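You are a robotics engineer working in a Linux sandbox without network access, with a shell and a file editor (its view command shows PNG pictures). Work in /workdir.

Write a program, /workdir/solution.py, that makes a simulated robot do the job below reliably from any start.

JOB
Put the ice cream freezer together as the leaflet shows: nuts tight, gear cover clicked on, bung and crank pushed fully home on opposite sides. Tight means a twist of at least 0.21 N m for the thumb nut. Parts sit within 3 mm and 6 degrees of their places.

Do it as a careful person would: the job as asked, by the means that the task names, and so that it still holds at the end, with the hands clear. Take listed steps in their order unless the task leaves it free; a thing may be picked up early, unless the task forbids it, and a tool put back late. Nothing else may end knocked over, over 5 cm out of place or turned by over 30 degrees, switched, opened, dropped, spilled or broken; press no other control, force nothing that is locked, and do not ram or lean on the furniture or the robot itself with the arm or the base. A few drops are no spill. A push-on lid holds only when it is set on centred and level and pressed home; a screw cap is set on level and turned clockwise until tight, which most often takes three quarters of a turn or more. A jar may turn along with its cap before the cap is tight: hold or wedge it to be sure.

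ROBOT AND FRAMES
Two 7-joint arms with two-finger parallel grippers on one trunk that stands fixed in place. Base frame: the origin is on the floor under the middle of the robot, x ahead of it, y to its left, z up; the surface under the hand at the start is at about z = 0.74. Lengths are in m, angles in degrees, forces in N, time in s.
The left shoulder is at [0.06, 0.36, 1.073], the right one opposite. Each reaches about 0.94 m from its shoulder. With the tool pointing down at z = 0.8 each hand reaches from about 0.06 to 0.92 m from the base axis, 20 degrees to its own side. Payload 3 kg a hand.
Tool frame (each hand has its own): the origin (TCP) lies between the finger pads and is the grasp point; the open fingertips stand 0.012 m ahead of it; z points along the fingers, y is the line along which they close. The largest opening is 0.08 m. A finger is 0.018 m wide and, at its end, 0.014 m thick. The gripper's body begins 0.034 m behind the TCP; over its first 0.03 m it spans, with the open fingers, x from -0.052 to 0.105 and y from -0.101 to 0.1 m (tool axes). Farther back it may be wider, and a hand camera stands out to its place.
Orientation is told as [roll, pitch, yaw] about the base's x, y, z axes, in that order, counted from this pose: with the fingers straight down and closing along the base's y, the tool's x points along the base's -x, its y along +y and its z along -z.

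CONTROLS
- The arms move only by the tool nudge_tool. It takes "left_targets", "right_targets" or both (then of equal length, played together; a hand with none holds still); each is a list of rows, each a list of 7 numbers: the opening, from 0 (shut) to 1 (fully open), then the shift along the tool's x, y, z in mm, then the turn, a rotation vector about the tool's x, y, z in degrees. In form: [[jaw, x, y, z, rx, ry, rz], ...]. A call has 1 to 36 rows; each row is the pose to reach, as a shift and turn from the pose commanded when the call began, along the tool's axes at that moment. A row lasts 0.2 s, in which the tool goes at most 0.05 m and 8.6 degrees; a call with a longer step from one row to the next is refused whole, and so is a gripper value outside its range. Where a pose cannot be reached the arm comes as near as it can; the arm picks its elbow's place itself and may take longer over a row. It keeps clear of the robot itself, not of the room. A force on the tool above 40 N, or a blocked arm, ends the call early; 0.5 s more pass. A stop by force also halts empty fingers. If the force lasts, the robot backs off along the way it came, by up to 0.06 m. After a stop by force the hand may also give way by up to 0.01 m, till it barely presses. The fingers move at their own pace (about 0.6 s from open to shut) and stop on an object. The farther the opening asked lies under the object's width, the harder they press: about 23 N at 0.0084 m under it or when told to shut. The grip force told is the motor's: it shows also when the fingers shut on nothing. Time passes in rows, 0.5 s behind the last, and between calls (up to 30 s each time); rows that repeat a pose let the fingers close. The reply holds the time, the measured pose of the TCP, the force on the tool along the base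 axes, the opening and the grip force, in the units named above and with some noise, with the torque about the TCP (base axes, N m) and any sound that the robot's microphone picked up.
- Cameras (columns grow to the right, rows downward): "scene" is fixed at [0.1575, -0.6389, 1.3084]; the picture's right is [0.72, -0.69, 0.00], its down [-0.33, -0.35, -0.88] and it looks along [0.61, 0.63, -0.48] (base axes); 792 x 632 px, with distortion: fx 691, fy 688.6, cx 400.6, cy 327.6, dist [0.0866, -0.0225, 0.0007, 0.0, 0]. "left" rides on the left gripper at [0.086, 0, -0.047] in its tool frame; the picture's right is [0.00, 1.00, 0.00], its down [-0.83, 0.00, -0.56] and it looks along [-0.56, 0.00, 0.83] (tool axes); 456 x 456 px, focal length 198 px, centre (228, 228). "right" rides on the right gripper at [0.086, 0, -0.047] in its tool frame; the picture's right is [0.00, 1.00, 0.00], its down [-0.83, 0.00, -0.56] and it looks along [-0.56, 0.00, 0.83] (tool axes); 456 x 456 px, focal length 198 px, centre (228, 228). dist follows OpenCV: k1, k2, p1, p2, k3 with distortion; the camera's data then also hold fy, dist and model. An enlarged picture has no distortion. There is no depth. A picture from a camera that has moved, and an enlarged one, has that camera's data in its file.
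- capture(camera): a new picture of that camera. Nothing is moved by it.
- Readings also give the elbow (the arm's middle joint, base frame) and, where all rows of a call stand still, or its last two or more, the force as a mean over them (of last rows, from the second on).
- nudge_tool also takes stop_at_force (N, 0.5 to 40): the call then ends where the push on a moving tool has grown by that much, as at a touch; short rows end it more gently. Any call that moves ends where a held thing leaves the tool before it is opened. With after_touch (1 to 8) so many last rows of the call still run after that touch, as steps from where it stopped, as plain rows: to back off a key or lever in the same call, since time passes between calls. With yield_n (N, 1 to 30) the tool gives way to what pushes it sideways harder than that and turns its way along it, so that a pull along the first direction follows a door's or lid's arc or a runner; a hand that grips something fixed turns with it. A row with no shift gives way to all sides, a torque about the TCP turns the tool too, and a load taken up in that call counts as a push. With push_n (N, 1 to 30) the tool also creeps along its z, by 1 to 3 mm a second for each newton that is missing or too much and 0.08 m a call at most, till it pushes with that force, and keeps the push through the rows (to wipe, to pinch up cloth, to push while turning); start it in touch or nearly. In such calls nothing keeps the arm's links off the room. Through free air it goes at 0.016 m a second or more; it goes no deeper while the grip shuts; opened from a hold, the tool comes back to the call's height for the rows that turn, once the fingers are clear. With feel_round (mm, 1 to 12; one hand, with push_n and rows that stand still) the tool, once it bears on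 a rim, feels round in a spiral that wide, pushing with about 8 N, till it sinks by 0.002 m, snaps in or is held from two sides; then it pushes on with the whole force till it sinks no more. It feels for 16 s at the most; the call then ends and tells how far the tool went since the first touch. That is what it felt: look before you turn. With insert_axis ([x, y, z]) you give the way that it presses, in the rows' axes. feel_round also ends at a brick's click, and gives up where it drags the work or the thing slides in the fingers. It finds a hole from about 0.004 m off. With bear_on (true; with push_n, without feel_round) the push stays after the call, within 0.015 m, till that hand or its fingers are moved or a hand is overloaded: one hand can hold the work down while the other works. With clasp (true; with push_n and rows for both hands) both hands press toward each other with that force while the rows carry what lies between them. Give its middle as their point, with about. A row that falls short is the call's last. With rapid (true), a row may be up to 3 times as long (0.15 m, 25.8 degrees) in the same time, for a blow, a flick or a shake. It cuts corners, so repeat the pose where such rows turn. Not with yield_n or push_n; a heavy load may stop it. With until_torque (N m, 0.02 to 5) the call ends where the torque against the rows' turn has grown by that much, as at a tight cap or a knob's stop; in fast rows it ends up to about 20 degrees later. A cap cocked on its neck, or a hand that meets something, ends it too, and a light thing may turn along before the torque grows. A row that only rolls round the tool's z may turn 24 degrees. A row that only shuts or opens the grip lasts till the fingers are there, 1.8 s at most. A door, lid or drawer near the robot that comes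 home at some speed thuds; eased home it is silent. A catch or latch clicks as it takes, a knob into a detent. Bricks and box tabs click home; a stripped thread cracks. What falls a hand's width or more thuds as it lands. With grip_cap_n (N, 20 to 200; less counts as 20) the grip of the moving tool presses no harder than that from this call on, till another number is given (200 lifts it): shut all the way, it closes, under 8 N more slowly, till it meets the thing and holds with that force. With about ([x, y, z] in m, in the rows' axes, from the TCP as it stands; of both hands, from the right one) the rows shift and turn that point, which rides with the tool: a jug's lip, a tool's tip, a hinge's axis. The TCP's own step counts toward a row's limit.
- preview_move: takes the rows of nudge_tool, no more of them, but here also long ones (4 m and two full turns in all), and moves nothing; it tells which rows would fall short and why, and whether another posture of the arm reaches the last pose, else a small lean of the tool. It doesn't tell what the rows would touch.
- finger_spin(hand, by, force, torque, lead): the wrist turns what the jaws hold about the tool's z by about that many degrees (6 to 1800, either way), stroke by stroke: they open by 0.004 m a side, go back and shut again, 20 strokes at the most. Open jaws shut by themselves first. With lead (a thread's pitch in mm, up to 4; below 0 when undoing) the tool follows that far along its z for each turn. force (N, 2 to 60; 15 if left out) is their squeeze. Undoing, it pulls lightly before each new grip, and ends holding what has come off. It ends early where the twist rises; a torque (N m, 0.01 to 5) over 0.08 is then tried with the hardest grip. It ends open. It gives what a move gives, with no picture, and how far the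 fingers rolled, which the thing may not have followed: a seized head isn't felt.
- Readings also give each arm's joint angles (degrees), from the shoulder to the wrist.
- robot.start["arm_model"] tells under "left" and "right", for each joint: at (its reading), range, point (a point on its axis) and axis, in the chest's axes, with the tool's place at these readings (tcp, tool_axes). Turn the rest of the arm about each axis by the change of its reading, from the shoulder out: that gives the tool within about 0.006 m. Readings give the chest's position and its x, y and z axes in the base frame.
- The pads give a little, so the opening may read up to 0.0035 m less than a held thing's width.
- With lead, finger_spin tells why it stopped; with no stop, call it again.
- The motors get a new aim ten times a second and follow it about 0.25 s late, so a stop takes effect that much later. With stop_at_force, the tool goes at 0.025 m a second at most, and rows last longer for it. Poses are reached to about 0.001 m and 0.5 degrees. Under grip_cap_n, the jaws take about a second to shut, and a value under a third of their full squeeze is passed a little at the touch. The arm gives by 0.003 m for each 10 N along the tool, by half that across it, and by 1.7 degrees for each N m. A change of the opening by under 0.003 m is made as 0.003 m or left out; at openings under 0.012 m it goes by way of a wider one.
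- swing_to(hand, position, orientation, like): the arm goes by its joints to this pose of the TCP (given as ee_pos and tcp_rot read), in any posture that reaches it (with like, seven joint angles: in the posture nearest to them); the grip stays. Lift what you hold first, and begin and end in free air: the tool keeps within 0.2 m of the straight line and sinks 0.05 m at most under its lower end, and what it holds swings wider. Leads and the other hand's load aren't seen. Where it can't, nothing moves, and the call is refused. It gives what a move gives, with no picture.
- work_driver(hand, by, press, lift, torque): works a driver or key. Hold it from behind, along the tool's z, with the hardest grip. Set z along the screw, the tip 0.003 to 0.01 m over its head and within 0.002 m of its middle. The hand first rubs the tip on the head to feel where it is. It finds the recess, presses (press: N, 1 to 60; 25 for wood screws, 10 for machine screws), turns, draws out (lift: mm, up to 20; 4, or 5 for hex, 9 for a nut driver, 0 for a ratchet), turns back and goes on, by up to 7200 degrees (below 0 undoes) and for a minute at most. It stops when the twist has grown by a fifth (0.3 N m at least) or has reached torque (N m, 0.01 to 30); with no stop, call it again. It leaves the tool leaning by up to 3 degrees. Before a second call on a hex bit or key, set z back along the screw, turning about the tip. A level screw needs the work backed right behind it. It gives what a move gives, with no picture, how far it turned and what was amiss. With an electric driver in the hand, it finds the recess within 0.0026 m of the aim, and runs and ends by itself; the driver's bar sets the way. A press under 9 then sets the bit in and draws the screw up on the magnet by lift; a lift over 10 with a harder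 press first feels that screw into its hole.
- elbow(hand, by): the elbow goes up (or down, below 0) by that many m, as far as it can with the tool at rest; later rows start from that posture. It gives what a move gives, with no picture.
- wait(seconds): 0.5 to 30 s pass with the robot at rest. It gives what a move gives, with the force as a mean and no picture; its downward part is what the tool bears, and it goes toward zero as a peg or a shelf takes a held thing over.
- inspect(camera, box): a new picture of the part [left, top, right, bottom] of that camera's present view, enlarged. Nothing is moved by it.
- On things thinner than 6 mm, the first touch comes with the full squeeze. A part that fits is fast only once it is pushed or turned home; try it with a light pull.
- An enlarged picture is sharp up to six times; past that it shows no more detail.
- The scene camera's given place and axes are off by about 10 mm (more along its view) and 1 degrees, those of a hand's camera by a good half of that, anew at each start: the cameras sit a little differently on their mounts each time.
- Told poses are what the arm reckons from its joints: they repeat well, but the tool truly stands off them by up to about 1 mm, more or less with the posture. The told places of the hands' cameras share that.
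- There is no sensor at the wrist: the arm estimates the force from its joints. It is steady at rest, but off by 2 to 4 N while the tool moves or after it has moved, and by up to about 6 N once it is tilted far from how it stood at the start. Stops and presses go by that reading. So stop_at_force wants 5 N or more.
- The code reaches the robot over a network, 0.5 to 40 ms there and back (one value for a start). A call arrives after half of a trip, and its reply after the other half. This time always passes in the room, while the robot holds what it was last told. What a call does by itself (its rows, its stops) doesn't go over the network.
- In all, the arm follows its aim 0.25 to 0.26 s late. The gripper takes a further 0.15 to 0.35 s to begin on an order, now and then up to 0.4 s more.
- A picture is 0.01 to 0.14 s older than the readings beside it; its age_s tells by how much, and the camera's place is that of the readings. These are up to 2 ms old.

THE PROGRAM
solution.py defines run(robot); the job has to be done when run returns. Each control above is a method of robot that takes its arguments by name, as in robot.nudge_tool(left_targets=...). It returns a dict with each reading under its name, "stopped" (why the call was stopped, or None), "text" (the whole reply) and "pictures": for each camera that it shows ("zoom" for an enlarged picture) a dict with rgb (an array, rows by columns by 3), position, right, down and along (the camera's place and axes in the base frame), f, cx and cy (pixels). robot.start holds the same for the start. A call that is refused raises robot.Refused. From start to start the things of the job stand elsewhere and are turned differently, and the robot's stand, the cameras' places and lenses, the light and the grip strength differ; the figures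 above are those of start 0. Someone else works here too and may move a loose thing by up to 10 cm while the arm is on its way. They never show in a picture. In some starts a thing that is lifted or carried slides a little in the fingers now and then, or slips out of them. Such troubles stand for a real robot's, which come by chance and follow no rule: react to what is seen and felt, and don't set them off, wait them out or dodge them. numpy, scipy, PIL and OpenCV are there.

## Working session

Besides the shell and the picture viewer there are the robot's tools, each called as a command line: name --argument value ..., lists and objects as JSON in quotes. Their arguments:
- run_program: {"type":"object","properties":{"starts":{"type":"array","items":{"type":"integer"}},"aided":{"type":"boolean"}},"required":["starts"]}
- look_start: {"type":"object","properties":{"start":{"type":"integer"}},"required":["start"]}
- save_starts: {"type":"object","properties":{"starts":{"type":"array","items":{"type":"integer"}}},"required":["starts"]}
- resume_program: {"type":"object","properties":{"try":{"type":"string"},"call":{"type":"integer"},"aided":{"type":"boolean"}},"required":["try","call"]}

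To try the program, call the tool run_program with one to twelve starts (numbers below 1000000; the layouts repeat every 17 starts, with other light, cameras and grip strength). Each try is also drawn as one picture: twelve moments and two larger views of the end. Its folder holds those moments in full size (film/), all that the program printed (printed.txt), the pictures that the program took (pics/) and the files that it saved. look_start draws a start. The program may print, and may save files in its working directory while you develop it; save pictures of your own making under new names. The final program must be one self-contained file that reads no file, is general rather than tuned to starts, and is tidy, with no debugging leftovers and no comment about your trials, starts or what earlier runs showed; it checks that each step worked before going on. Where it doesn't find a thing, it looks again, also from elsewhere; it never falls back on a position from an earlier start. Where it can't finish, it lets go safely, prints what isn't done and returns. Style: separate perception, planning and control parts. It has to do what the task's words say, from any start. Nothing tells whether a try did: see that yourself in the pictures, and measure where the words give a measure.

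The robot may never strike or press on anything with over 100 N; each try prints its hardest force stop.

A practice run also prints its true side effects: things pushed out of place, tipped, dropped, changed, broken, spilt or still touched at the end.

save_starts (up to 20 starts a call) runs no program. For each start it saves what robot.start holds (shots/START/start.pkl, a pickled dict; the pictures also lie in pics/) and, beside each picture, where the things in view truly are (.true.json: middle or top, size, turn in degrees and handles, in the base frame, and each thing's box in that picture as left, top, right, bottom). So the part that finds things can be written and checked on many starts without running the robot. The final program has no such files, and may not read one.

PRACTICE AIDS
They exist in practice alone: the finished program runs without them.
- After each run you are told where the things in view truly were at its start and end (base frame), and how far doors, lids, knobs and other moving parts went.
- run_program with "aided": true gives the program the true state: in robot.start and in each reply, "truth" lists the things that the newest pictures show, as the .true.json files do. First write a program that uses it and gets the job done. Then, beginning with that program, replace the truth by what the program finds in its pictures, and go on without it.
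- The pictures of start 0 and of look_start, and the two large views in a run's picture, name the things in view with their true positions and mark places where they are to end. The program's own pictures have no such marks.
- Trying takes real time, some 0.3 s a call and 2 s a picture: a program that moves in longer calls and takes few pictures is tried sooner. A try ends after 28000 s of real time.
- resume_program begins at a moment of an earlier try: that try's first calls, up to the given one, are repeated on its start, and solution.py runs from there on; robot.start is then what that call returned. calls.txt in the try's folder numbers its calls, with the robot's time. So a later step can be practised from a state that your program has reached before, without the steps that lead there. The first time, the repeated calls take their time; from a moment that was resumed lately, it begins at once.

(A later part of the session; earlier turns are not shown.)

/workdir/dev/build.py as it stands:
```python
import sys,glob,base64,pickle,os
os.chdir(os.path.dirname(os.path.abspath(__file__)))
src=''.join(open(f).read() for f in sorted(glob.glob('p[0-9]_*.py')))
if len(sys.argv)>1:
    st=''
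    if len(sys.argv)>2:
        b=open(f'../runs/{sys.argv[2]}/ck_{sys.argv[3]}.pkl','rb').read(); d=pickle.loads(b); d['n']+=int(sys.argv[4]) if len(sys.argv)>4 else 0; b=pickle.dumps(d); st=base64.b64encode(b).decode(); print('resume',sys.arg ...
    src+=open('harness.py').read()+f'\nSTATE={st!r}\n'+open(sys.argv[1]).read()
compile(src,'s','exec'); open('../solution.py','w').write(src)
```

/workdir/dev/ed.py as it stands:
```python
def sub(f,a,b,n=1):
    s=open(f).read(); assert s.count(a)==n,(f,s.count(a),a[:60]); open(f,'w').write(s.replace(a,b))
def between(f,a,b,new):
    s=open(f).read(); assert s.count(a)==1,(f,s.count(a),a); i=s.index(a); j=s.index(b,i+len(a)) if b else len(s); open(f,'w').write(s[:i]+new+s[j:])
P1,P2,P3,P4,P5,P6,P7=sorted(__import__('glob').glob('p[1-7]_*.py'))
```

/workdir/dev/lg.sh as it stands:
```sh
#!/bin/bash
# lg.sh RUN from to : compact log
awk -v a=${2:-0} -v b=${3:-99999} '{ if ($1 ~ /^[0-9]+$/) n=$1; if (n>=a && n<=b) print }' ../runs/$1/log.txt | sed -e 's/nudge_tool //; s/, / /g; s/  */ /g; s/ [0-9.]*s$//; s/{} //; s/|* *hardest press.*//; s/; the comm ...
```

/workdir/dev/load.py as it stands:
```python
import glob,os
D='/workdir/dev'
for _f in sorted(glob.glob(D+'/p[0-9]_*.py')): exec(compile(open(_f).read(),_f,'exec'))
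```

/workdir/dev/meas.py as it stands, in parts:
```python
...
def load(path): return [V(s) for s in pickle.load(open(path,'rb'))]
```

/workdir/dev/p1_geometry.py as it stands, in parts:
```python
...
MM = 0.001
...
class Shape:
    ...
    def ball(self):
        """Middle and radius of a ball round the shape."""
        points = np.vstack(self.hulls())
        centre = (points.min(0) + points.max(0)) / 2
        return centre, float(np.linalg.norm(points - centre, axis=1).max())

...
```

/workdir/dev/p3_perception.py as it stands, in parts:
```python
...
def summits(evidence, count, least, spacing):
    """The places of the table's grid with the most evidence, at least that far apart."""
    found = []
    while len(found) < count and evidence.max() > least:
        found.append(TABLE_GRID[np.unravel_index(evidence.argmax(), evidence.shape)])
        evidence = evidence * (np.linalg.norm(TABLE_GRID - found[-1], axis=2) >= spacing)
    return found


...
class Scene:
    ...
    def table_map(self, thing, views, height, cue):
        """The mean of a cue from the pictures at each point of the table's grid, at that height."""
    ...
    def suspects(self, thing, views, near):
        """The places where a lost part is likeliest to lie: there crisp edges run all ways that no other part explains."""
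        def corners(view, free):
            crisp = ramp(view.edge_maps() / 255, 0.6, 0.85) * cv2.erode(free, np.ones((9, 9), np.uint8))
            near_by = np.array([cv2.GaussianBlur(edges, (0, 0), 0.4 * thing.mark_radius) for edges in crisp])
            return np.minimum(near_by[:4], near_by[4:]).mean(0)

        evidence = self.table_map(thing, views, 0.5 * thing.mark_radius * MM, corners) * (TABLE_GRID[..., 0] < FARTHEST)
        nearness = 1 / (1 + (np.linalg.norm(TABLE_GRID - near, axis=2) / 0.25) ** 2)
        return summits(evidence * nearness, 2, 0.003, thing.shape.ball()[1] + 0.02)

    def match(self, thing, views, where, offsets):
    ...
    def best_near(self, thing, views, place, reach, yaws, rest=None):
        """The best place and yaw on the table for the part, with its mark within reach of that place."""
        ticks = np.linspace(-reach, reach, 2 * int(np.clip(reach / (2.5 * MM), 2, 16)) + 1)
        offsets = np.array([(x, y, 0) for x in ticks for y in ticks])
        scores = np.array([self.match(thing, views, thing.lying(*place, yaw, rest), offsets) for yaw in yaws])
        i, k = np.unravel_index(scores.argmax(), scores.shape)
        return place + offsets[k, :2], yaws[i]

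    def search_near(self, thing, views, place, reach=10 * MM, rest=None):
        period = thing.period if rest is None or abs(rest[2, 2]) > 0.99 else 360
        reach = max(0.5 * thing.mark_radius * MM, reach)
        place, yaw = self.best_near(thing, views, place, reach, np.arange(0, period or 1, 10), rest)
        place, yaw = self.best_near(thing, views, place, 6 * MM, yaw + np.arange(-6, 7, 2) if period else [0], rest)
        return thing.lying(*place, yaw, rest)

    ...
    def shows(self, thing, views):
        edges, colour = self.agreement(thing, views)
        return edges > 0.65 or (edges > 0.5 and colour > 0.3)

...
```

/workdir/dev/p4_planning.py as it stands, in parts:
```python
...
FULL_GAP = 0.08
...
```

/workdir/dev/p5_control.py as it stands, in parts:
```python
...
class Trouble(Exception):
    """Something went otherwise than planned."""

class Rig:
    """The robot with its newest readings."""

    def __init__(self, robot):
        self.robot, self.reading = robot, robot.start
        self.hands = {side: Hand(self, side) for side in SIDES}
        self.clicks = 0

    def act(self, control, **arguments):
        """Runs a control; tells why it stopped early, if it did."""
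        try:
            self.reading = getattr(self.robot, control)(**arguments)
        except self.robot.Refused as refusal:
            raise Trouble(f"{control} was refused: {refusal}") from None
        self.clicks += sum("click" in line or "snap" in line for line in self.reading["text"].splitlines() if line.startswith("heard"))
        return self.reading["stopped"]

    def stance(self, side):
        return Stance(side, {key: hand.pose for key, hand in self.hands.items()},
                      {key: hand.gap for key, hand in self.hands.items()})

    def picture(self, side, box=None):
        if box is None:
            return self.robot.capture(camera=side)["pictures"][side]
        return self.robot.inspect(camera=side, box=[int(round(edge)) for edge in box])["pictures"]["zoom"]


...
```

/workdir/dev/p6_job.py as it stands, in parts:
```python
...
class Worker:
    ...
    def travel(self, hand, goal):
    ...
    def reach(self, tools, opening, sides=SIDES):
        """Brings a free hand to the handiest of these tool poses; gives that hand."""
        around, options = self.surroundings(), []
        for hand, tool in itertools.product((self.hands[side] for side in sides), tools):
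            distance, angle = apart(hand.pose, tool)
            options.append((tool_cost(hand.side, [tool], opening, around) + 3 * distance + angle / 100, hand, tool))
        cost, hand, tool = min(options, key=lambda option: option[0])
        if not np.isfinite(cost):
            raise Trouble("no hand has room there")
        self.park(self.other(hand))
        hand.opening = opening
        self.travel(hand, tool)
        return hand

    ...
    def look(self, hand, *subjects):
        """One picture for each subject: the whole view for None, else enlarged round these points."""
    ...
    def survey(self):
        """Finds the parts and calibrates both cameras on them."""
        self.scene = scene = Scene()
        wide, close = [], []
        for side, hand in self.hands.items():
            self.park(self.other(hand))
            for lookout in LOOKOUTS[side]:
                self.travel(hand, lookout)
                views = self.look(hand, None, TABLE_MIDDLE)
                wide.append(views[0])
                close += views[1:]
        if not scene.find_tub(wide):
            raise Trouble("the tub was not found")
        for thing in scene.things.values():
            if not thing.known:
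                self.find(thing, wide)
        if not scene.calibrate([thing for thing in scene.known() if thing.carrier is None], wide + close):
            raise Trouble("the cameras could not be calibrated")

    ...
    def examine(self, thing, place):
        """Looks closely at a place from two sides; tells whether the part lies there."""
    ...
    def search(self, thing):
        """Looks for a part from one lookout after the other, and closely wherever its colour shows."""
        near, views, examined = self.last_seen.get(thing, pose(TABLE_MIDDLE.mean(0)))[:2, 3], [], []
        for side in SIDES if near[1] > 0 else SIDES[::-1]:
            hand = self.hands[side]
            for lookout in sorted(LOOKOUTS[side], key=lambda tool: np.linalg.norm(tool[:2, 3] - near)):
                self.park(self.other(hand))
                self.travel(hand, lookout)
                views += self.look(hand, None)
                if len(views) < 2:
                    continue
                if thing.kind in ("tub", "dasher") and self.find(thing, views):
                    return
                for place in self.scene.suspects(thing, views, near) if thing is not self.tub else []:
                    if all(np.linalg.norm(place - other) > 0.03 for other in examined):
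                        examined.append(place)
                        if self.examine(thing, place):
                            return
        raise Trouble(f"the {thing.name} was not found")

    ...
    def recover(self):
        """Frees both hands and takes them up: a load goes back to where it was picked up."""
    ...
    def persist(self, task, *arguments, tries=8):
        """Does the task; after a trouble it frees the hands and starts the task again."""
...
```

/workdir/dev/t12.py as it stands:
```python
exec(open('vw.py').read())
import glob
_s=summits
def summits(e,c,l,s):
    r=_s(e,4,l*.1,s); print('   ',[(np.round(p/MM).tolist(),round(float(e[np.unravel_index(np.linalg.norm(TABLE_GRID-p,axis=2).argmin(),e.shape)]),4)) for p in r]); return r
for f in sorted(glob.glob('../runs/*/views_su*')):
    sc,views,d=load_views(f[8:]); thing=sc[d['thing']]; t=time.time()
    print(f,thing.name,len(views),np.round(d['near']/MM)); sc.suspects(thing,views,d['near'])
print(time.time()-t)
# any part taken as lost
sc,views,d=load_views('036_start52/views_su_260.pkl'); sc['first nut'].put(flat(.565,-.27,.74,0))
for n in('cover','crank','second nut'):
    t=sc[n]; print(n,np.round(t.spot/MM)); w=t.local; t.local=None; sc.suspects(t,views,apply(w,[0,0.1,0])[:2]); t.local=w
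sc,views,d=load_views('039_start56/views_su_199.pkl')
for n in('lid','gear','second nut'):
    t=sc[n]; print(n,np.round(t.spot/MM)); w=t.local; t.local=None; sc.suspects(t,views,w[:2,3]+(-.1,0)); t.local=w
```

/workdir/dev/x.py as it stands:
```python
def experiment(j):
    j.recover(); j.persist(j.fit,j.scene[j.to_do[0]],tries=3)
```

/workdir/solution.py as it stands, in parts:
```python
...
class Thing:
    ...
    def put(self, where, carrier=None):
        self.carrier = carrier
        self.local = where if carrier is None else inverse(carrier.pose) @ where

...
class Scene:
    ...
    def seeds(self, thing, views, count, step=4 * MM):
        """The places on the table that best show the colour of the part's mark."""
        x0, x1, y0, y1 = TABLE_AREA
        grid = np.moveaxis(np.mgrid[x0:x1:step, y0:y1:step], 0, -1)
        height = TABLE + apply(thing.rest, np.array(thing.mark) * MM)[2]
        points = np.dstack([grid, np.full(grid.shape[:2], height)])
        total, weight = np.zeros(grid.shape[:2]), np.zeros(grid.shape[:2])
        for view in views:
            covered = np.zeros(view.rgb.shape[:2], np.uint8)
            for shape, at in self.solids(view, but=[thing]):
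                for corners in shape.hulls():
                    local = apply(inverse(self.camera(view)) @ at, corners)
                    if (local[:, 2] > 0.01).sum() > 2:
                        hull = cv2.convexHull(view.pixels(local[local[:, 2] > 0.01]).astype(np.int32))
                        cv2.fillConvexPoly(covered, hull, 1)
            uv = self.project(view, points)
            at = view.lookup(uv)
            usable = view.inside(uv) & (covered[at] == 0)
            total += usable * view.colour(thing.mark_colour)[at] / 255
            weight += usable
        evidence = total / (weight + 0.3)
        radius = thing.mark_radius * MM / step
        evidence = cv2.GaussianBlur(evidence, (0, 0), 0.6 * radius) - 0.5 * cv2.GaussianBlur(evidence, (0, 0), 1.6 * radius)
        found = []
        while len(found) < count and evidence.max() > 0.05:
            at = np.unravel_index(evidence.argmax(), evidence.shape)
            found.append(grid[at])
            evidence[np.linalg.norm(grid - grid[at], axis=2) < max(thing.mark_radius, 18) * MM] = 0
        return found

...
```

```bash
cd /workdir/dev; export OMP_NUM_THREADS=1; python3 - <<'E'
from ed import *
sub(P3,'''        evidence = self.table_map(thing, views, 0.5 * thing.mark_radius * MM, corners) * (TABLE_GRID[..., 0] < FARTHEST)
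        nearness = 1 / (1 + (np.linalg.norm(TABLE_GRID - near, axis=2) / 0.25) ** 2)
        return summits(evidence * nearness, 2, 0.003, thing.shape.ball()[1] + 0.02)
''','''        radius = thing.mark_radius * MM
        evidence = self.table_map(thing, views, radius / 2, corners) * (TABLE_GRID[..., 0] < FARTHEST)
        evidence = cv2.GaussianBlur(evidence, (0, 0), 0.8 * radius / GRID_STEP, borderType=cv2.BORDER_CONSTANT)
        nearness = 1 / (1 + (np.linalg.norm(TABLE_GRID - near, axis=2) / 0.3) ** 2)
        return summits(evidence * nearness, 2, 0.003, thing.shape.ball()[1] + 0.02)
''')
sub(P3,'''        found = []
        for rest in thing.rests:
            thing.put(self.search_near(thing, views, place, 0.5 * thing.shape.ball()[1], rest))
''','''        found, (centre, radius) = [], thing.shape.ball()
        reach = 0.5 * (radius + np.linalg.norm(centre - np.array(thing.mark) * MM))
        for rest in thing.rests:
            thing.put(self.search_near(thing, views, place, reach, rest))
''')
sub(P3,"np.clip(reach / (2.5 * MM), 2, 16)","np.clip(reach / (2.5 * MM), 2, 20)")
sub(P5,'''class Rig:''','''class NoRoom(Trouble):
    """No hand gets where it is wanted."""


class Rig:''')
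sub(P6,'raise Trouble("no hand has room there")','raise NoRoom("no hand has room there")')
sub(P6,'''                        if self.examine(thing, place):
                            return
''','''                        with contextlib.suppress(NoRoom):
                            if self.examine(thing, place):
                                return
''')
sub(P6,'''        """Looks for a part from one lookout after the other, and closely wherever its colour shows."""''','''        """Looks for a part from one lookout after the other, and closely wherever something unknown shows."""''')
sub(P6,'''                self.travel(hand, lookout)
                views += self.look(hand, None)
                if len(views) < 2:''','''                hand.opening = FULL_GAP
                self.travel(hand, lookout)
                views += self.look(hand, None)
                if len(views) < 2:''')
E
python3 t12.py;  python3 build.py x.py 033_start56 recover_192
```

```text
../runs/034_start52/views_su_260.pkl first nut 2 [ 616. -134.]
    [([588.0, -262.0], 0.0187), ([940.0, -82.0], 0.0075), ([532.0, -518.0], 0.0062), ([536.0, 710.0], 0.0025)]
../runs/034_start52/views_su_273.pkl first nut 2 [ 588. -264.]
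    [([592.0, -262.0], 0.029), ([940.0, -82.0], 0.0055), ([560.0, -278.0], 0.0021), ([532.0, -526.0], 0.002)]
../runs/034_start52/views_su_285.pkl first nut 2 [ 588. -264.]
    [([592.0, -262.0], 0.0302), ([940.0, -82.0], 0.0055), ([560.0, -278.0], 0.0023), ([592.0, -298.0], 0.0019)]
../runs/036_start52/views_su_260.pkl first nut 2 [ 616. -134.]
    [([588.0, -262.0], 0.0173), ([940.0, -82.0], 0.0076), ([532.0, -518.0], 0.0061), ([536.0, 710.0], 0.0026)]
../runs/039_start56/views_su_199.pkl dasher 2 [884. 460.]
    [([776.0, 450.0], 0.0502), ([660.0, 430.0], 0.0026), ([556.0, -466.0], 0.0016), ([844.0, 546.0], 0.0015)]
../runs/039_start56/views_su_206.pkl dasher 2 [884. 460.]
    [([776.0, 450.0], 0.0505), ([660.0, 430.0], 0.0028), ([844.0, 546.0], 0.0015), ([872.0, 382.0], 0.0012)]
../runs/039_start56/views_su_212.pkl dasher 2 [884. 460.]
    [([776.0, 450.0], 0.0509), ([660.0, 430.0], 0.0027), ([844.0, 546.0], 0.0016), ([772.0, 710.0], 0.0013)]
0.3895893096923828
cover [ 839. -321.  762.]
    [([832.0, -302.0], 0.0112), ([928.0, -90.0], 0.0075), ([844.0, -362.0], 0.0053), ([932.0, -154.0], 0.0038)]
crank [ 730. -311.  752.]
    [([716.0, -290.0], 0.0573), ([596.0, -258.0], 0.014), ([532.0, -518.0], 0.0095), ([940.0, -82.0], 0.0068)]
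second nut [630. 260. 753.]
    [([632.0, 258.0], 0.0265), ([540.0, 706.0], 0.0086), ([544.0, 670.0], 0.0046), ([940.0, -82.0], 0.0044)]
lid [668. 359. 752.]
    [([752.0, 438.0], 0.0242), ([688.0, 402.0], 0.0167), ([788.0, 502.0], 0.0115), ([752.0, 362.0], 0.0108)]
gear [700. 481. 748.]
    [([716.0, 466.0], 0.0634), ([764.0, 450.0], 0.0537), ([668.0, 482.0], 0.0349), ([728.0, 414.0], 0.0331)]
second nut [593. 201. 753.]
    [([592.0, 198.0], 0.0302), ([764.0, 426.0], 0.0237), ([772.0, 466.0], 0.0218), ([800.0, 430.0], 0.0193)]
resume 033_start56 call 192
```

resume_program --try "033_start56" --call 192

```text
start 56: the program ran to its end; ended at 461 s after 46 calls; force stops 0; side effects: none; picture: runs/040_start56/film.png
truly, at the start (base frame, m): wooden freezer tub middle [0.802, 0.079, 0.839], turned -81.0 degrees; cream can middle [0.832, 0.298, 0.81], turned -65.0 degrees; dasher middle [0.884, 0.461, 0.841], turned -87.0 degrees; can lid middle [0.668, 0.359, 0.754], turned -102.0 degrees; gear frame middle [0.775, -0.149, 0.755], turned -90.0 degrees; drive gear middle [0.7, 0.482, 0.751], turned -89.0 degrees; freezer crank middle [0.663, -0.269, 0.752], turned -65.0 degrees; wooden bung middle [0.689, 0.26, 0.75], turned -119.0 degrees; gear cover middle [0.843, -0.307, 0.761], turned 7.0 degrees; thumb nut middle [0.568, 0.171, 0.747], turned -16.0 degrees; thumb nut middle [0.589, -0.025, 0.747], turned -21.0 degrees
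truly, at the end (base frame, m): wooden freezer tub middle [0.668, 0.052, 0.84], turned -134.0 degrees; cream can middle [0.669, 0.054, 0.824], turned -83.0 degrees; dasher middle [0.669, 0.054, 0.855], turned -134.0 degrees; can lid middle [0.668, 0.359, 0.754], turned -102.0 degrees; gear frame middle [0.775, -0.149, 0.755], turned -90.0 degrees; drive gear middle [0.7, 0.482, 0.751], turned -89.0 degrees; freezer crank middle [0.663, -0.269, 0.752], turned -65.0 degrees; wooden bung middle [0.747, 0.132, 0.845], turned -134.0 degrees; gear cover middle [0.843, -0.307, 0.761], turned 7.0 degrees; thumb nut middle [0.594, 0.201, 0.747], turned -12.0 degrees; thumb nut middle [0.609, -0.119, 0.747], turned -22.0 degrees
193 ['dasher'] the dasher is not where it should be
ALL DONE
```

```bash
cd /workdir/dev; export OMP_NUM_THREADS=1; ls ../runs/028_start1/*.pkl; ./lg.sh 028_start1 440 480 200 | grep -v "^ " | head -60; grep -n "def cover_shape" -A14 p2_parts.py; ./lg.sh 040_start56 190 240 200 | grep "#"
```

```text
../runs/028_start1/ck_cover_459.pkl
../runs/028_start1/ck_cover_474.pkl
../runs/028_start1/ck_cover_492.pkl
../runs/028_start1/ck_firstnut_328.pkl
../runs/028_start1/ck_gear_435.pkl
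../runs/028_start1/ck_recover_470.pkl
../runs/028_start1/ck_recover_488.pkl
../runs/028_start1/ck_secondnut_352.pkl
441 left 2 [0.5 -0.6 1.2 34.8 -0.2 0.1 -0.1] -> [0.5865 0.4352 0.7984] [-0.2 0.0 -82.4] F [0.6 0.3 -0.2] gap 0.0363 0 t 710.7
442 left 2 [0.5 -0.3 0.7 27.4 -0.2 -0.0 -0.1] {'stop_at_force': 10} -> [0.5878 0.4351 0.771] [0.2 0.3 -82.4] F [0.0 0.0 1.9] gap 0.0363 0 t 712.3
443 left 1 [0.5 -0.1 -0.7 8.0 0.2 -0.3 -0.1] {'stop_at_force': 10} -> [0.5862 0.435 0.7629] [0.0 -0.4 -82.4] F [-0.3 -0.6 0.3] gap 0.0363 0 t 713.2
444 left 2 [0.0 0.0 0.0 0.0 0.0 0.0 0.0] -> [0.5861 0.4351 0.7629] [0.1 -0.4 -82.4] F [-0.5 -0.1 -0.1] gap 0.0185 39 t 714.5
445 left 3 [0.0 -0.1 0.0 -10.0 0.0 0.0 0.0] -> [0.5868 0.4354 0.7728] [0.1 -0.4 -82.4] F [0.0 -0.8 -2.0] gap 0.0185 39 t 715.6
446 left 3 [0.0 -0.1 0.0 -20.0 0.0 0.0 0.0] -> [0.5868 0.4348 0.7938] [0.1 -0.4 -82.4] F [0.2 1.5 -2.6] gap 0.0185 39 t 716.8
# agree gear [0.97 0.92] left [ 0.9 -0.4 22.5] rot [-179.2 -0. 89.8] v35
448 left 23 [0.0 -390.4 34.9 -188.9 0.7 -0.5 48.9] -> [0.6734 0.0531 0.9828] [0.2 -0.8 -131.2] F [0.3 -0.8 -0.7] gap 0.0185 38 t 722.3
449 left 1 [0.0 -0.1 -1.1 -2.7 0.2 -0.1 0.1] -> [0.6728 0.0539 0.9859] [-0.3 -0.7 -131.2] F [0.1 -1.5 -1.9] gap 0.0185 39 t 723.0
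# agree gear [0.94 0.96] left [ 0.1 0.5 22.5] rot [-179.2 0. 89.8] v36
# agree tub [0.85 0.84] [672.1 52.4 740.7] rot [ 0.1 -0.1 -133.7] v38
# agree dasher [0. 0.] NO tub [-1.1 -0.5 17.1] rot [ -0. -0.2 -177.2] v40
452 left 1 [0.0 0.4 -0.9 0.7 -0.4 -0.2 -0.1] -> [0.6726 0.0547 0.9858] [0.1 -1.3 -131.1] F [0.0 -1.1 -1.3] gap 0.0185 39 t 724.3
453 left 23 [0.0 0.6 -0.2 33.6 0.0 0.4 -0.0] {'stop_at_force': 8} -> [0.6719 0.0547 0.9511] [0.2 -0.8 -131.2] F [1.5 -0.3 0.9] gap 0.0185 39 t 729.4
## [453] release gear [-0.3 0.3 -0.1] rot [ 0.1 -0.1 -90.1]
454 left 2 [0.4 0.0 0.0 0.0 0.0 0.0 0.0] -> [0.6721 0.0546 0.9515] [-0.1 -0.8 -131.2] F [2.3 -0.8 1.6] gap 0.0333 0 t 730.8
455 left 2 [0.4 -0.2 -0.0 -15.0 0.0 0.0 0.0] -> [0.6719 0.0547 0.9668] [-0.1 -0.8 -131.2] F [1.1 -0.6 -1.1] gap 0.0337 0 t 731.7
456 left 2 [0.4 -0.3 -0.0 -25.0 0.0 0.0 0.0] -> [0.6715 0.055 0.9915] [-0.1 -0.8 -131.2] F [0.2 -1.4 0.4] gap 0.0337 0 t 732.6
457 left 3 [0.8 8.6 1.6 -52.9 -0.1 0.8 3.8] -> [0.6793 0.0612 1.045] [0.1 -0.2 -134.7] F [0.8 0.4 -0.7] gap 0.0607 0 t 734.0
# agree tub [0.88 0.78] [671.9 52.3 740.6] rot [ 0.1 -0.1 -133.8] v42
# agree gear [0.92 0.92] tub [ -1.5 -0.7 188.1] rot [ 0.1 -0.1 92.9] v44
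## [459] DONE gear [ -1.5 -0.7 188.1] rot [ 0.1 -0.1 92.9] short 0.1 clicks 0
## [459] TRUTH wooden freezer tub [0.67 0.051 0.839] -133.0 0 [0.74 0.939]
## [459] TRUTH gear frame [0.648 0.029 0.933] -134.0 0 [0.918 0.949]
## [459] TRUTH drive gear [0.672 0.055 0.939] -131.0 0 [0.928 0.95]
## [459] TRUTH gear cover [0.838 -0.323 0.761] -13.0 0 [0.74 0.782]
## [459] checkpoint cover_459
## [459] grip cover right [ 837. -323.9 782. ] rot [-180. -0. -135.]
460 left 18 [0.8 129.2 -492.8 -76.3 4.7 3.6 -109.6] -> [0.4217 0.5003 1.1209] [0.1 5.1 -25.0] F [2.4 -0.5 -0.6] gap 0.0607 0 t 738.6
461 right 19 [0.6 -472.8 -16.6 228.6 0.8 -5.0 -19.8] -> [0.8364 -0.3231 0.8524] [0.1 0.2 45.0] F [-1.1 -0.3 1.0] gap 0.0462 0 t 743.0
# agree cover [0.89 0.93] [ 837.6 -322.5 740. ] rot [ 0. -0. -0.] v46
463 right 2 [0.6 -1.5 -0.5 35.4 0.1 -0.2 -0.0] -> [0.8377 -0.3231 0.8169] [-0.1 -0.4 44.9] F [-2.8 -0.2 1.1] gap 0.0462 0 t 744.0
464 right 2 [0.6 -0.2 0.5 26.9 -0.1 0.4 -0.1] {'stop_at_force': 10} -> [0.8382 -0.3222 0.7903] [0.0 0.2 44.9] F [-0.7 -0.7 -0.7] gap 0.0462 0 t 745.6
465 right 1 [0.6 0.5 0.2 8.3 0.0 -0.2 -0.1] {'stop_at_force': 10} -> [0.8372 -0.3228 0.7815] [0.0 0.2 44.9] F [-2.1 -0.2 -0.5] gap 0.0462 0 t 746.4
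466 right 2 [0.0 0.0 0.0 0.0 0.0 0.0 0.0] -> [0.8373 -0.3228 0.7816] [0.1 0.2 45.3] F [-1.9 0.4 -0.5] gap 0.0222 39 t 747.8
467 right 3 [0.0 0.0 0.0 -10.0 0.0 0.0 0.0] -> [0.838 -0.3222 0.791] [0.0 0.2 45.4] F [0.6 -0.5 -1.6] gap 0.0222 39 t 748.9
468 right 3 [0.0 0.1 0.0 -20.0 0.0 0.0 0.0] -> [0.8378 -0.3227 0.8115] [0.0 0.2 45.4] F [-0.7 -0.3 -2.0] gap 0.0222 39 t 750.0
# agree cover [0.84 0.85] right [ 0.2 -0.3 41.6] rot [ 178.7 -0.9 -134.7] v47
470 right 24 [0.0 -149.1 381.6 -196.2 -0.2 -1.6 -1.2] -> [0.8352 -0.323 0.9561] [0.1 0.2 45.3] F [-1.7 0.2 0.0] gap 0.0 27 t 752.2 stopped in row 6 (right hand): the held thing left the tool heard: th
## [470] TROUBLE the load slipped out of the right hand ['fit' 'insert' 'travel' 'follow' 'play']
## [470] checkpoint recover_470
471 wait right 0 {'seconds': 1} -> [0.8353 -0.3228 0.9564] [0.0 0.2 45.3] F [-1.3 0.4 0.3] gap 0.0 28 t 753.8
472 left 2 [0.9 0.0 0.0 0.0 0.0 0.0 0.0] -> [0.4219 0.5001 1.1208] [0.2 5.2 -25.2] F [0.1 -0.4 -0.2] gap 0.0725 0 t 754.9
## [472] TROUBLE the cover is not where it should be ['_run_module_as_main' '_run_code' 'go_on' 'recover' 'lose']
473 right 2 [0.2 0.0 0.0 0.0 0.0 0.0 0.0] -> [0.8353 -0.3228 0.9564] [0.0 0.2 45.4] F [-1.3 0.4 0.3] gap 0.0118 0 t 756.2
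474 right 2 [0.2 0.2 0.0 -43.6 0.0 0.0 0.0] -> [0.8356 -0.3228 0.9997] [0.0 0.2 45.4] F [-0.3 0.2 -1.4] gap 0.0118 0 t 757.2
## [474] checkpoint cover_474
475 right 9 [0.2 149.8 155.5 -119.8 -0.1 -0.2 45.4] -> [0.6191 -0.3197 1.1198] [-0.1 0.2 0.0] F [-0.2 -0.6 -0.2] gap 0.0118 0 t 759.5
477 right 10 [0.2 -40.9 149.7 -0.6 0.0 -0.2 -70.0] -> [0.6604 -0.1699 1.1209] [0.0 0.1 70.1] F [0.6 -0.3 0.0] gap 0.0118 0 t 762.1
## [478] find cover 2 None 
479 right 15 [0.2 -127.2 89.0 0.7 -10.1 6.3 114.8] -> [0.6212 -0.0206 1.1204] [0.3 10.0 -45.3] F [-2.7 -0.2 -0.8] gap 0.0118 0 t 766.1
## [480] find cover 3 None 
166:def cover_shape():
167-    s = Shape()
168-    dome = [(37.1, 3.5), (36.4, 13.5), (30.3, 19.9), (12, 28.9), (12.1, 40)]
169-    s.lathe([(0, 0), (32, 0), (32, 3.5), *dome, (10.3, 41.5), (0, 41.5)], "green")
170-    for low, high, count in zip(dome, dome[1:], (40, 12, 32, 20)):
171-        s.outline(low, high, 4)
172-        s.ring(*low, count)
173-    s.ring(10.7, 41, 16)
174-    return s
175-
176-
177-def crank_shape():
178-    """The shank points along -x from the hub's face and the arm hangs along -z."""
179-    s = Shape()
180-    s.box((-38, -4, -4), (0, 4, 4), "mirror")
## [193] TROUBLE the dasher is not where it should be ['_run_module_as_main' '_run_code' 'recover' 'lose']
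## [195] checkpoint dasher_195
# agree block [0.9 0.94] [885.2 461.4 740. ] rot [ 0. -0. 3.5] v1
## [199] suspects dasher [[776.0 450.0]] near [884. 460.]
# agree dasher [0.77 0.94] [822.2 455.4 778.9] rot [ 89.9 -0.2 -86.1] v3
## [204] identify dasher [776. 450.] [822.2 455.4 778.9] rot [ 89.9 -0.2 -86.1] tumbled
## [204] grip dasher left [674.6 445.4 779.1] rot [-179.8 -0.1 -176.1]
# agree dasher [0.94 0.95] [823.5 455.6 778.9] rot [ 89.9 -0.2 -86.2] v5
# agree dasher [0.84 0. ] left [-147.3 0.3 2.6] rot [-91. 0.3 -90.4] v6
## [213] take_over dasher left A [ 580. 240. 1100.] rot [ 24.1 56.8 118.2] B [ 589.1 223.1 1129.3] rot [ 19.3 -47.2 83.2]
# agree dasher [0.95 0.95] left [-146.6 -0.8 0. ] rot [-89.8 -0.5 -90. ] v7
# agree dasher [0.94 0.95] right [ 58.1 -0.7 173.1] rot [161.2 0.2 -89.7] v8
# agree dasher [0.94 0.98] right [ 57.3 -1. 174.2] rot [161.3 0.1 -89.9] v9
# agree tub [0.88 0.77] [669.3 53. 740.9] rot [ 0.2 -0. -134.2] v11
# agree can [0.8 0.71] tub [-0.1 -0.6 13.6] rot [ 0.1 -0.1 119.9] v13
## [232] release dasher [ 0.8 -0.6 0.1] rot [-0. -0.4 -0.2]
# agree tub [0.89 0.77] [669.7 52.6 741. ] rot [ 0.1 -0. -134.3] v15
# agree dasher [0.88 0.68] tub [ 1.8 -0.4 17.4] rot [-0. -0.4 0.5] v17
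## [238] DONE dasher [ 1.8 -0.4 17.4] rot [-0. -0.4 0.5] short -0.6 clicks 0
## [238] real s 116
```

```bash
cd /workdir/dev; export OMP_NUM_THREADS=1; python3 - <<'E'
import pickle
st=pickle.load(open('../runs/028_start1/ck_recover_470.pkl','rb')); print(st.keys(), st['things'].keys(), st.get('to_do'), st.get('held'))
E
cat > x.py <<'E'
def experiment(j):
    j.hands['right'].held_width=.022; j.recover(); j.persist(j.fit,j.scene[j.to_do[0]],tries=3)
E
python3 build.py x.py 028_start1 recover_470; sed -n '465,472p' ../runs/028_start1/calls.txt | cut -c1-120
```

```text
dict_keys(['things', 'mounts', 'w', 'tc', 'op', 'held', 'n', 'reading', 'to_do', 'seen', 'picked', 'bracing']) dict_keys(['tub', 'frame', 'cover', 'crank', 'block', 'dasher', 'can', 'lid', 'gear', 'bung', 'first nut', 'second nut', 'first stud', 'second stud']) ['cover', 'crank'] {'left': 0.0, 'right': 0.0222}
resume 028_start1 call 470
465 746.4 s nudge_tool
466 747.8 s nudge_tool
467 748.9 s nudge_tool
468 750.0 s nudge_tool
469 750.0 s inspect
470 752.2 s nudge_tool
471 753.8 s wait
472 754.9 s nudge_tool
```

resume_program --try "028_start1" --call 470

```text
start 1: the program ran to its end; ended at 763 s after 0 calls; force stops 1, the hardest at 46 N; side effects: none; picture: runs/041_start1/film.png
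truly, at the start (base frame, m): wooden freezer tub middle [0.806, 0.104, 0.839], turned -84.0 degrees; cream can middle [0.8, 0.302, 0.81], turned -78.0 degrees; dasher middle [0.79, 0.429, 0.841], turned -96.0 degrees; can lid middle [0.666, 0.331, 0.754], turned -91.0 degrees; gear frame middle [0.747, -0.123, 0.755], turned -82.0 degrees; drive gear middle [0.587, 0.436, 0.751], turned -82.0 degrees; freezer crank middle [0.684, -0.297, 0.752], turned -68.0 degrees; wooden bung middle [0.592, 0.221, 0.75], turned -92.0 degrees; gear cover middle [0.838, -0.323, 0.761], turned -13.0 degrees; thumb nut middle [0.595, 0.16, 0.747], turned -4.0 degrees; thumb nut middle [0.584, 0.031, 0.747], turned -2.0 degrees
truly, at the end (base frame, m): wooden freezer tub middle [0.66, 0.087, 0.839], turned -130.0 degrees; cream can middle [0.662, 0.09, 0.824], turned -88.0 degrees; dasher middle [0.662, 0.09, 0.855], turned -129.0 degrees; can lid middle [0.662, 0.09, 0.9], turned -92.0 degrees; gear frame middle [0.641, 0.062, 0.933], turned -129.0 degrees; drive gear middle [0.587, 0.436, 0.751], turned -82.0 degrees; freezer crank middle [0.684, -0.297, 0.752], turned -68.0 degrees; wooden bung middle [0.731, 0.173, 0.845], turned -130.0 degrees; gear cover middle [0.838, -0.323, 0.761], turned -13.0 degrees; thumb nut middle [0.631, 0.261, 0.747], turned -29.0 degrees; thumb nut middle [0.742, 0.023, 0.935], turned 23.0 degrees
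DIVERGED
```

```bash
cd /workdir/dev; export OMP_NUM_THREADS=1; sed -n 70,120p mock.py; (timeout 570 python3 mock.py 0 1 2 3 4 5 6 7 8 > /tmp/m1.txt 2>&1 &) ; timeout 570 python3 mock.py 9 10 11 12 13 14 15 16 > /tmp/m2.txt 2>&1; sleep 20; cut -c1-330 /tmp/m1.txt /tmp/m2.txt
```

```text
Worker.look=_look
Assembly.holds_fast=staticmethod(lambda h:True)
Scene.confirm=lambda s,*a,**k:True
Scene.track=lambda s,*a,**k:True
Scene.track_tub=lambda s,*a,**k:True
Scene.track_fitted=lambda s,*a,**k:True
Scene.find=lambda s,t,v:(t.put(s.last[t]),True)[1]
def displace(sc,rng,t):
    others=Surroundings([(o.shape,o.pose) for o in sc.known([t]) if o.carrier is not t])
    for _ in range(50):
        a=rng.uniform(0,6.28); w=moved(t.pose,rng.uniform(.04,.1)*np.array([np.cos(a),np.sin(a),0])); o=apply(w,np.vstack(t.shape.hulls()))
        if others.room_for(t.shape,w)>.005 and o[:,0].min()>.53 and o[:,0].max()<.93: t.put(w); return 'moved %s to %s'%(t.name,fmt(w))
def dry(k,seed=0):
    global J
    LOG.clear(); R=Fake(); J=Assembly(R); J.closing=None; sc=J.scene; t=time.time(); note=''
    def survey():
        for n,T in layout(k).items():
            if n in sc.things: sc[n].put(T)
        sc['dasher'].put(sc['dasher'].pose,sc['block'])
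        if seed:
            rng=np.random.RandomState(seed*100+k)
            for n in rng.choice([n for n in ORDER if n!='dasher'],2,replace=False): LOG.append(str(displace(sc,rng,sc[n])))
        for h in J.hands.values(): J.park(h)
    J.survey=survey; J.search=lambda t:(_ for _ in ()).throw(RuntimeError('lost '+t.name))
    J.persist=lambda task,*a,tries=0:task(*a)
    try: J.build(); J.withdraw(); res='ok'
    except Exception as e: res='FAIL %r %s'%(e,[f'{f.name}:{f.lineno}' for f in traceback.extract_tb(e.__traceback__)][-4:])
    print(f'layout {k}/{seed}: {res} calls {R.n} rows {R.rows} pics {R.pics} {time.time()-t:.0f}s\n   ',' '.join(LOG))
    seen=set()
    for f in R.flags:
        if f[0] not in seen: seen.add(f[0]); print('    flag',*f)
    sys.stdout.flush()
if __name__=='__main__':
    for a in sys.argv[1:]:
        dry(*map(int,a.split('/')))
layout 0/0: ok calls 301 rows 1664 pics 103 43s
    first/l (down 630,-160) second/l (down 590,220) tub/l bung/l tub/l can/l dasher/l lid/l frame/r first/r second/l gear/l cover/r crank/r
layout 1/0: ok calls 299 rows 1688 pics 103 38s
    first/l (down 590,-140) second/l (down 670,440) tub/l bung/l tub/l can/l dasher/l lid/l frame/r first/r second/l gear/l cover/r crank/r
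layout 2/0: ok calls 300 rows 1689 pics 103 37s
    first/l (down 610,-120) bung/l (down 592,436) tub/l bung/l tub/l can/l dasher/l lid/l frame/r first/r second/l gear/l cover/r crank/r
layout 3/0: ok calls 315 rows 1722 pics 106 49s
    bung/l (down 570,216) first/l (down 630,-140) second/l (down 610,-100) tub/l bung/l tub/l can/l dasher/l lid/l frame/r first/r second/r gear/l cover/r crank/r
layout 4/0: ok calls 301 rows 1685 pics 103 36s
    first/l (down 610,-120) second/l (down 590,320) tub/l bung/l tub/l can/l dasher/l lid/l frame/r first/r second/l gear/l cover/r crank/r
layout 5/0: ok calls 311 rows 1703 pics 106 43s
    bung/l (down 608,216) first/l (down 610,-120) second/l (down 710,279) tub/l bung/l tub/l can/l dasher/l lid/l frame/r first/r second/l gear/l cover/r crank/r
layout 6/0: ok calls 314 rows 1739 pics 106 48s
    first/r (down 690,-180) second/l (down 610,220) tub/l lid/l (down 730,379) bung/l tub/l can/l dasher/l lid/l frame/r first/r second/l gear/l cover/r crank/r
layout 7/0: ok calls 286 rows 1605 pics 100 34s
    first/l (down 610,-120) tub/l bung/l tub/l can/l dasher/l lid/l frame/r first/r second/l gear/l cover/r crank/r
layout 9/0: ok calls 318 rows 1818 pics 106 52s
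    first/l (down 610,220) can/l (down 750,440) second/l (down 610,-120) tub/l bung/l tub/l can/l dasher/l lid/l frame/r first/l second/r gear/l cover/r crank/r
layout 10/0: ok calls 315 rows 1727 pics 106 41s
    bung/l (down 569,256) first/l (down 570,-100) second/l (down 610,220) tub/l bung/l tub/l can/l dasher/l lid/l frame/r first/r second/l gear/l cover/r crank/r
layout 11/0: ok calls 300 rows 1677 pics 103 40s
    first/l (down 610,-160) tub/r bung/l tub/l can/l dasher/l lid/l frame/r first/r second/l (down 730,300) second/l gear/l cover/r crank/r
layout 12/0: ok calls 312 rows 1707 pics 106 43s
    first/l (down 590,-100) second/l (down 590,220) bung/l (down 631,256) tub/l bung/l tub/l can/l dasher/l lid/l frame/r first/r second/l gear/l cover/r crank/r
layout 13/0: ok calls 304 rows 1705 pics 103 41s
    second/l (down 710,420) first/r (down 730,-200) tub/l bung/l tub/l can/l dasher/l lid/l frame/r first/r second/l gear/l cover/r crank/r
layout 14/0: ok calls 297 rows 1641 pics 103 40s
    first/l (down 570,-100) second/l (down 610,220) tub/l bung/l tub/l can/l dasher/l lid/l frame/r first/r second/l gear/l cover/r crank/r
layout 15/0: ok calls 300 rows 1684 pics 103 43s
    first/l (down 610,-120) second/l (down 630,240) tub/l bung/l tub/l can/l dasher/l lid/l frame/r first/r second/l gear/l cover/r crank/r
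layout 16/0: ok calls 301 rows 1730 pics 103 39s
    first/l (down 610,220) second/l (down 650,399) tub/l bung/l tub/l can/l dasher/l lid/l frame/r first/l second/l gear/l cover/r crank/r
```

```bash
cd /workdir/dev; tail -2 /tmp/m1.txt | cut -c1-200; printf 'def experiment(j):\n    j.build()\n' > x.py; python3 build.py x.py; mkdir -p old/v42; cp p[1-7]_*.py old/v42/
```

```text
layout 7/0: ok calls 286 rows 1605 pics 100 34s
    first/l (down 610,-120) tub/l bung/l tub/l can/l dasher/l lid/l frame/r first/r second/l gear/l cover/r crank/r
```

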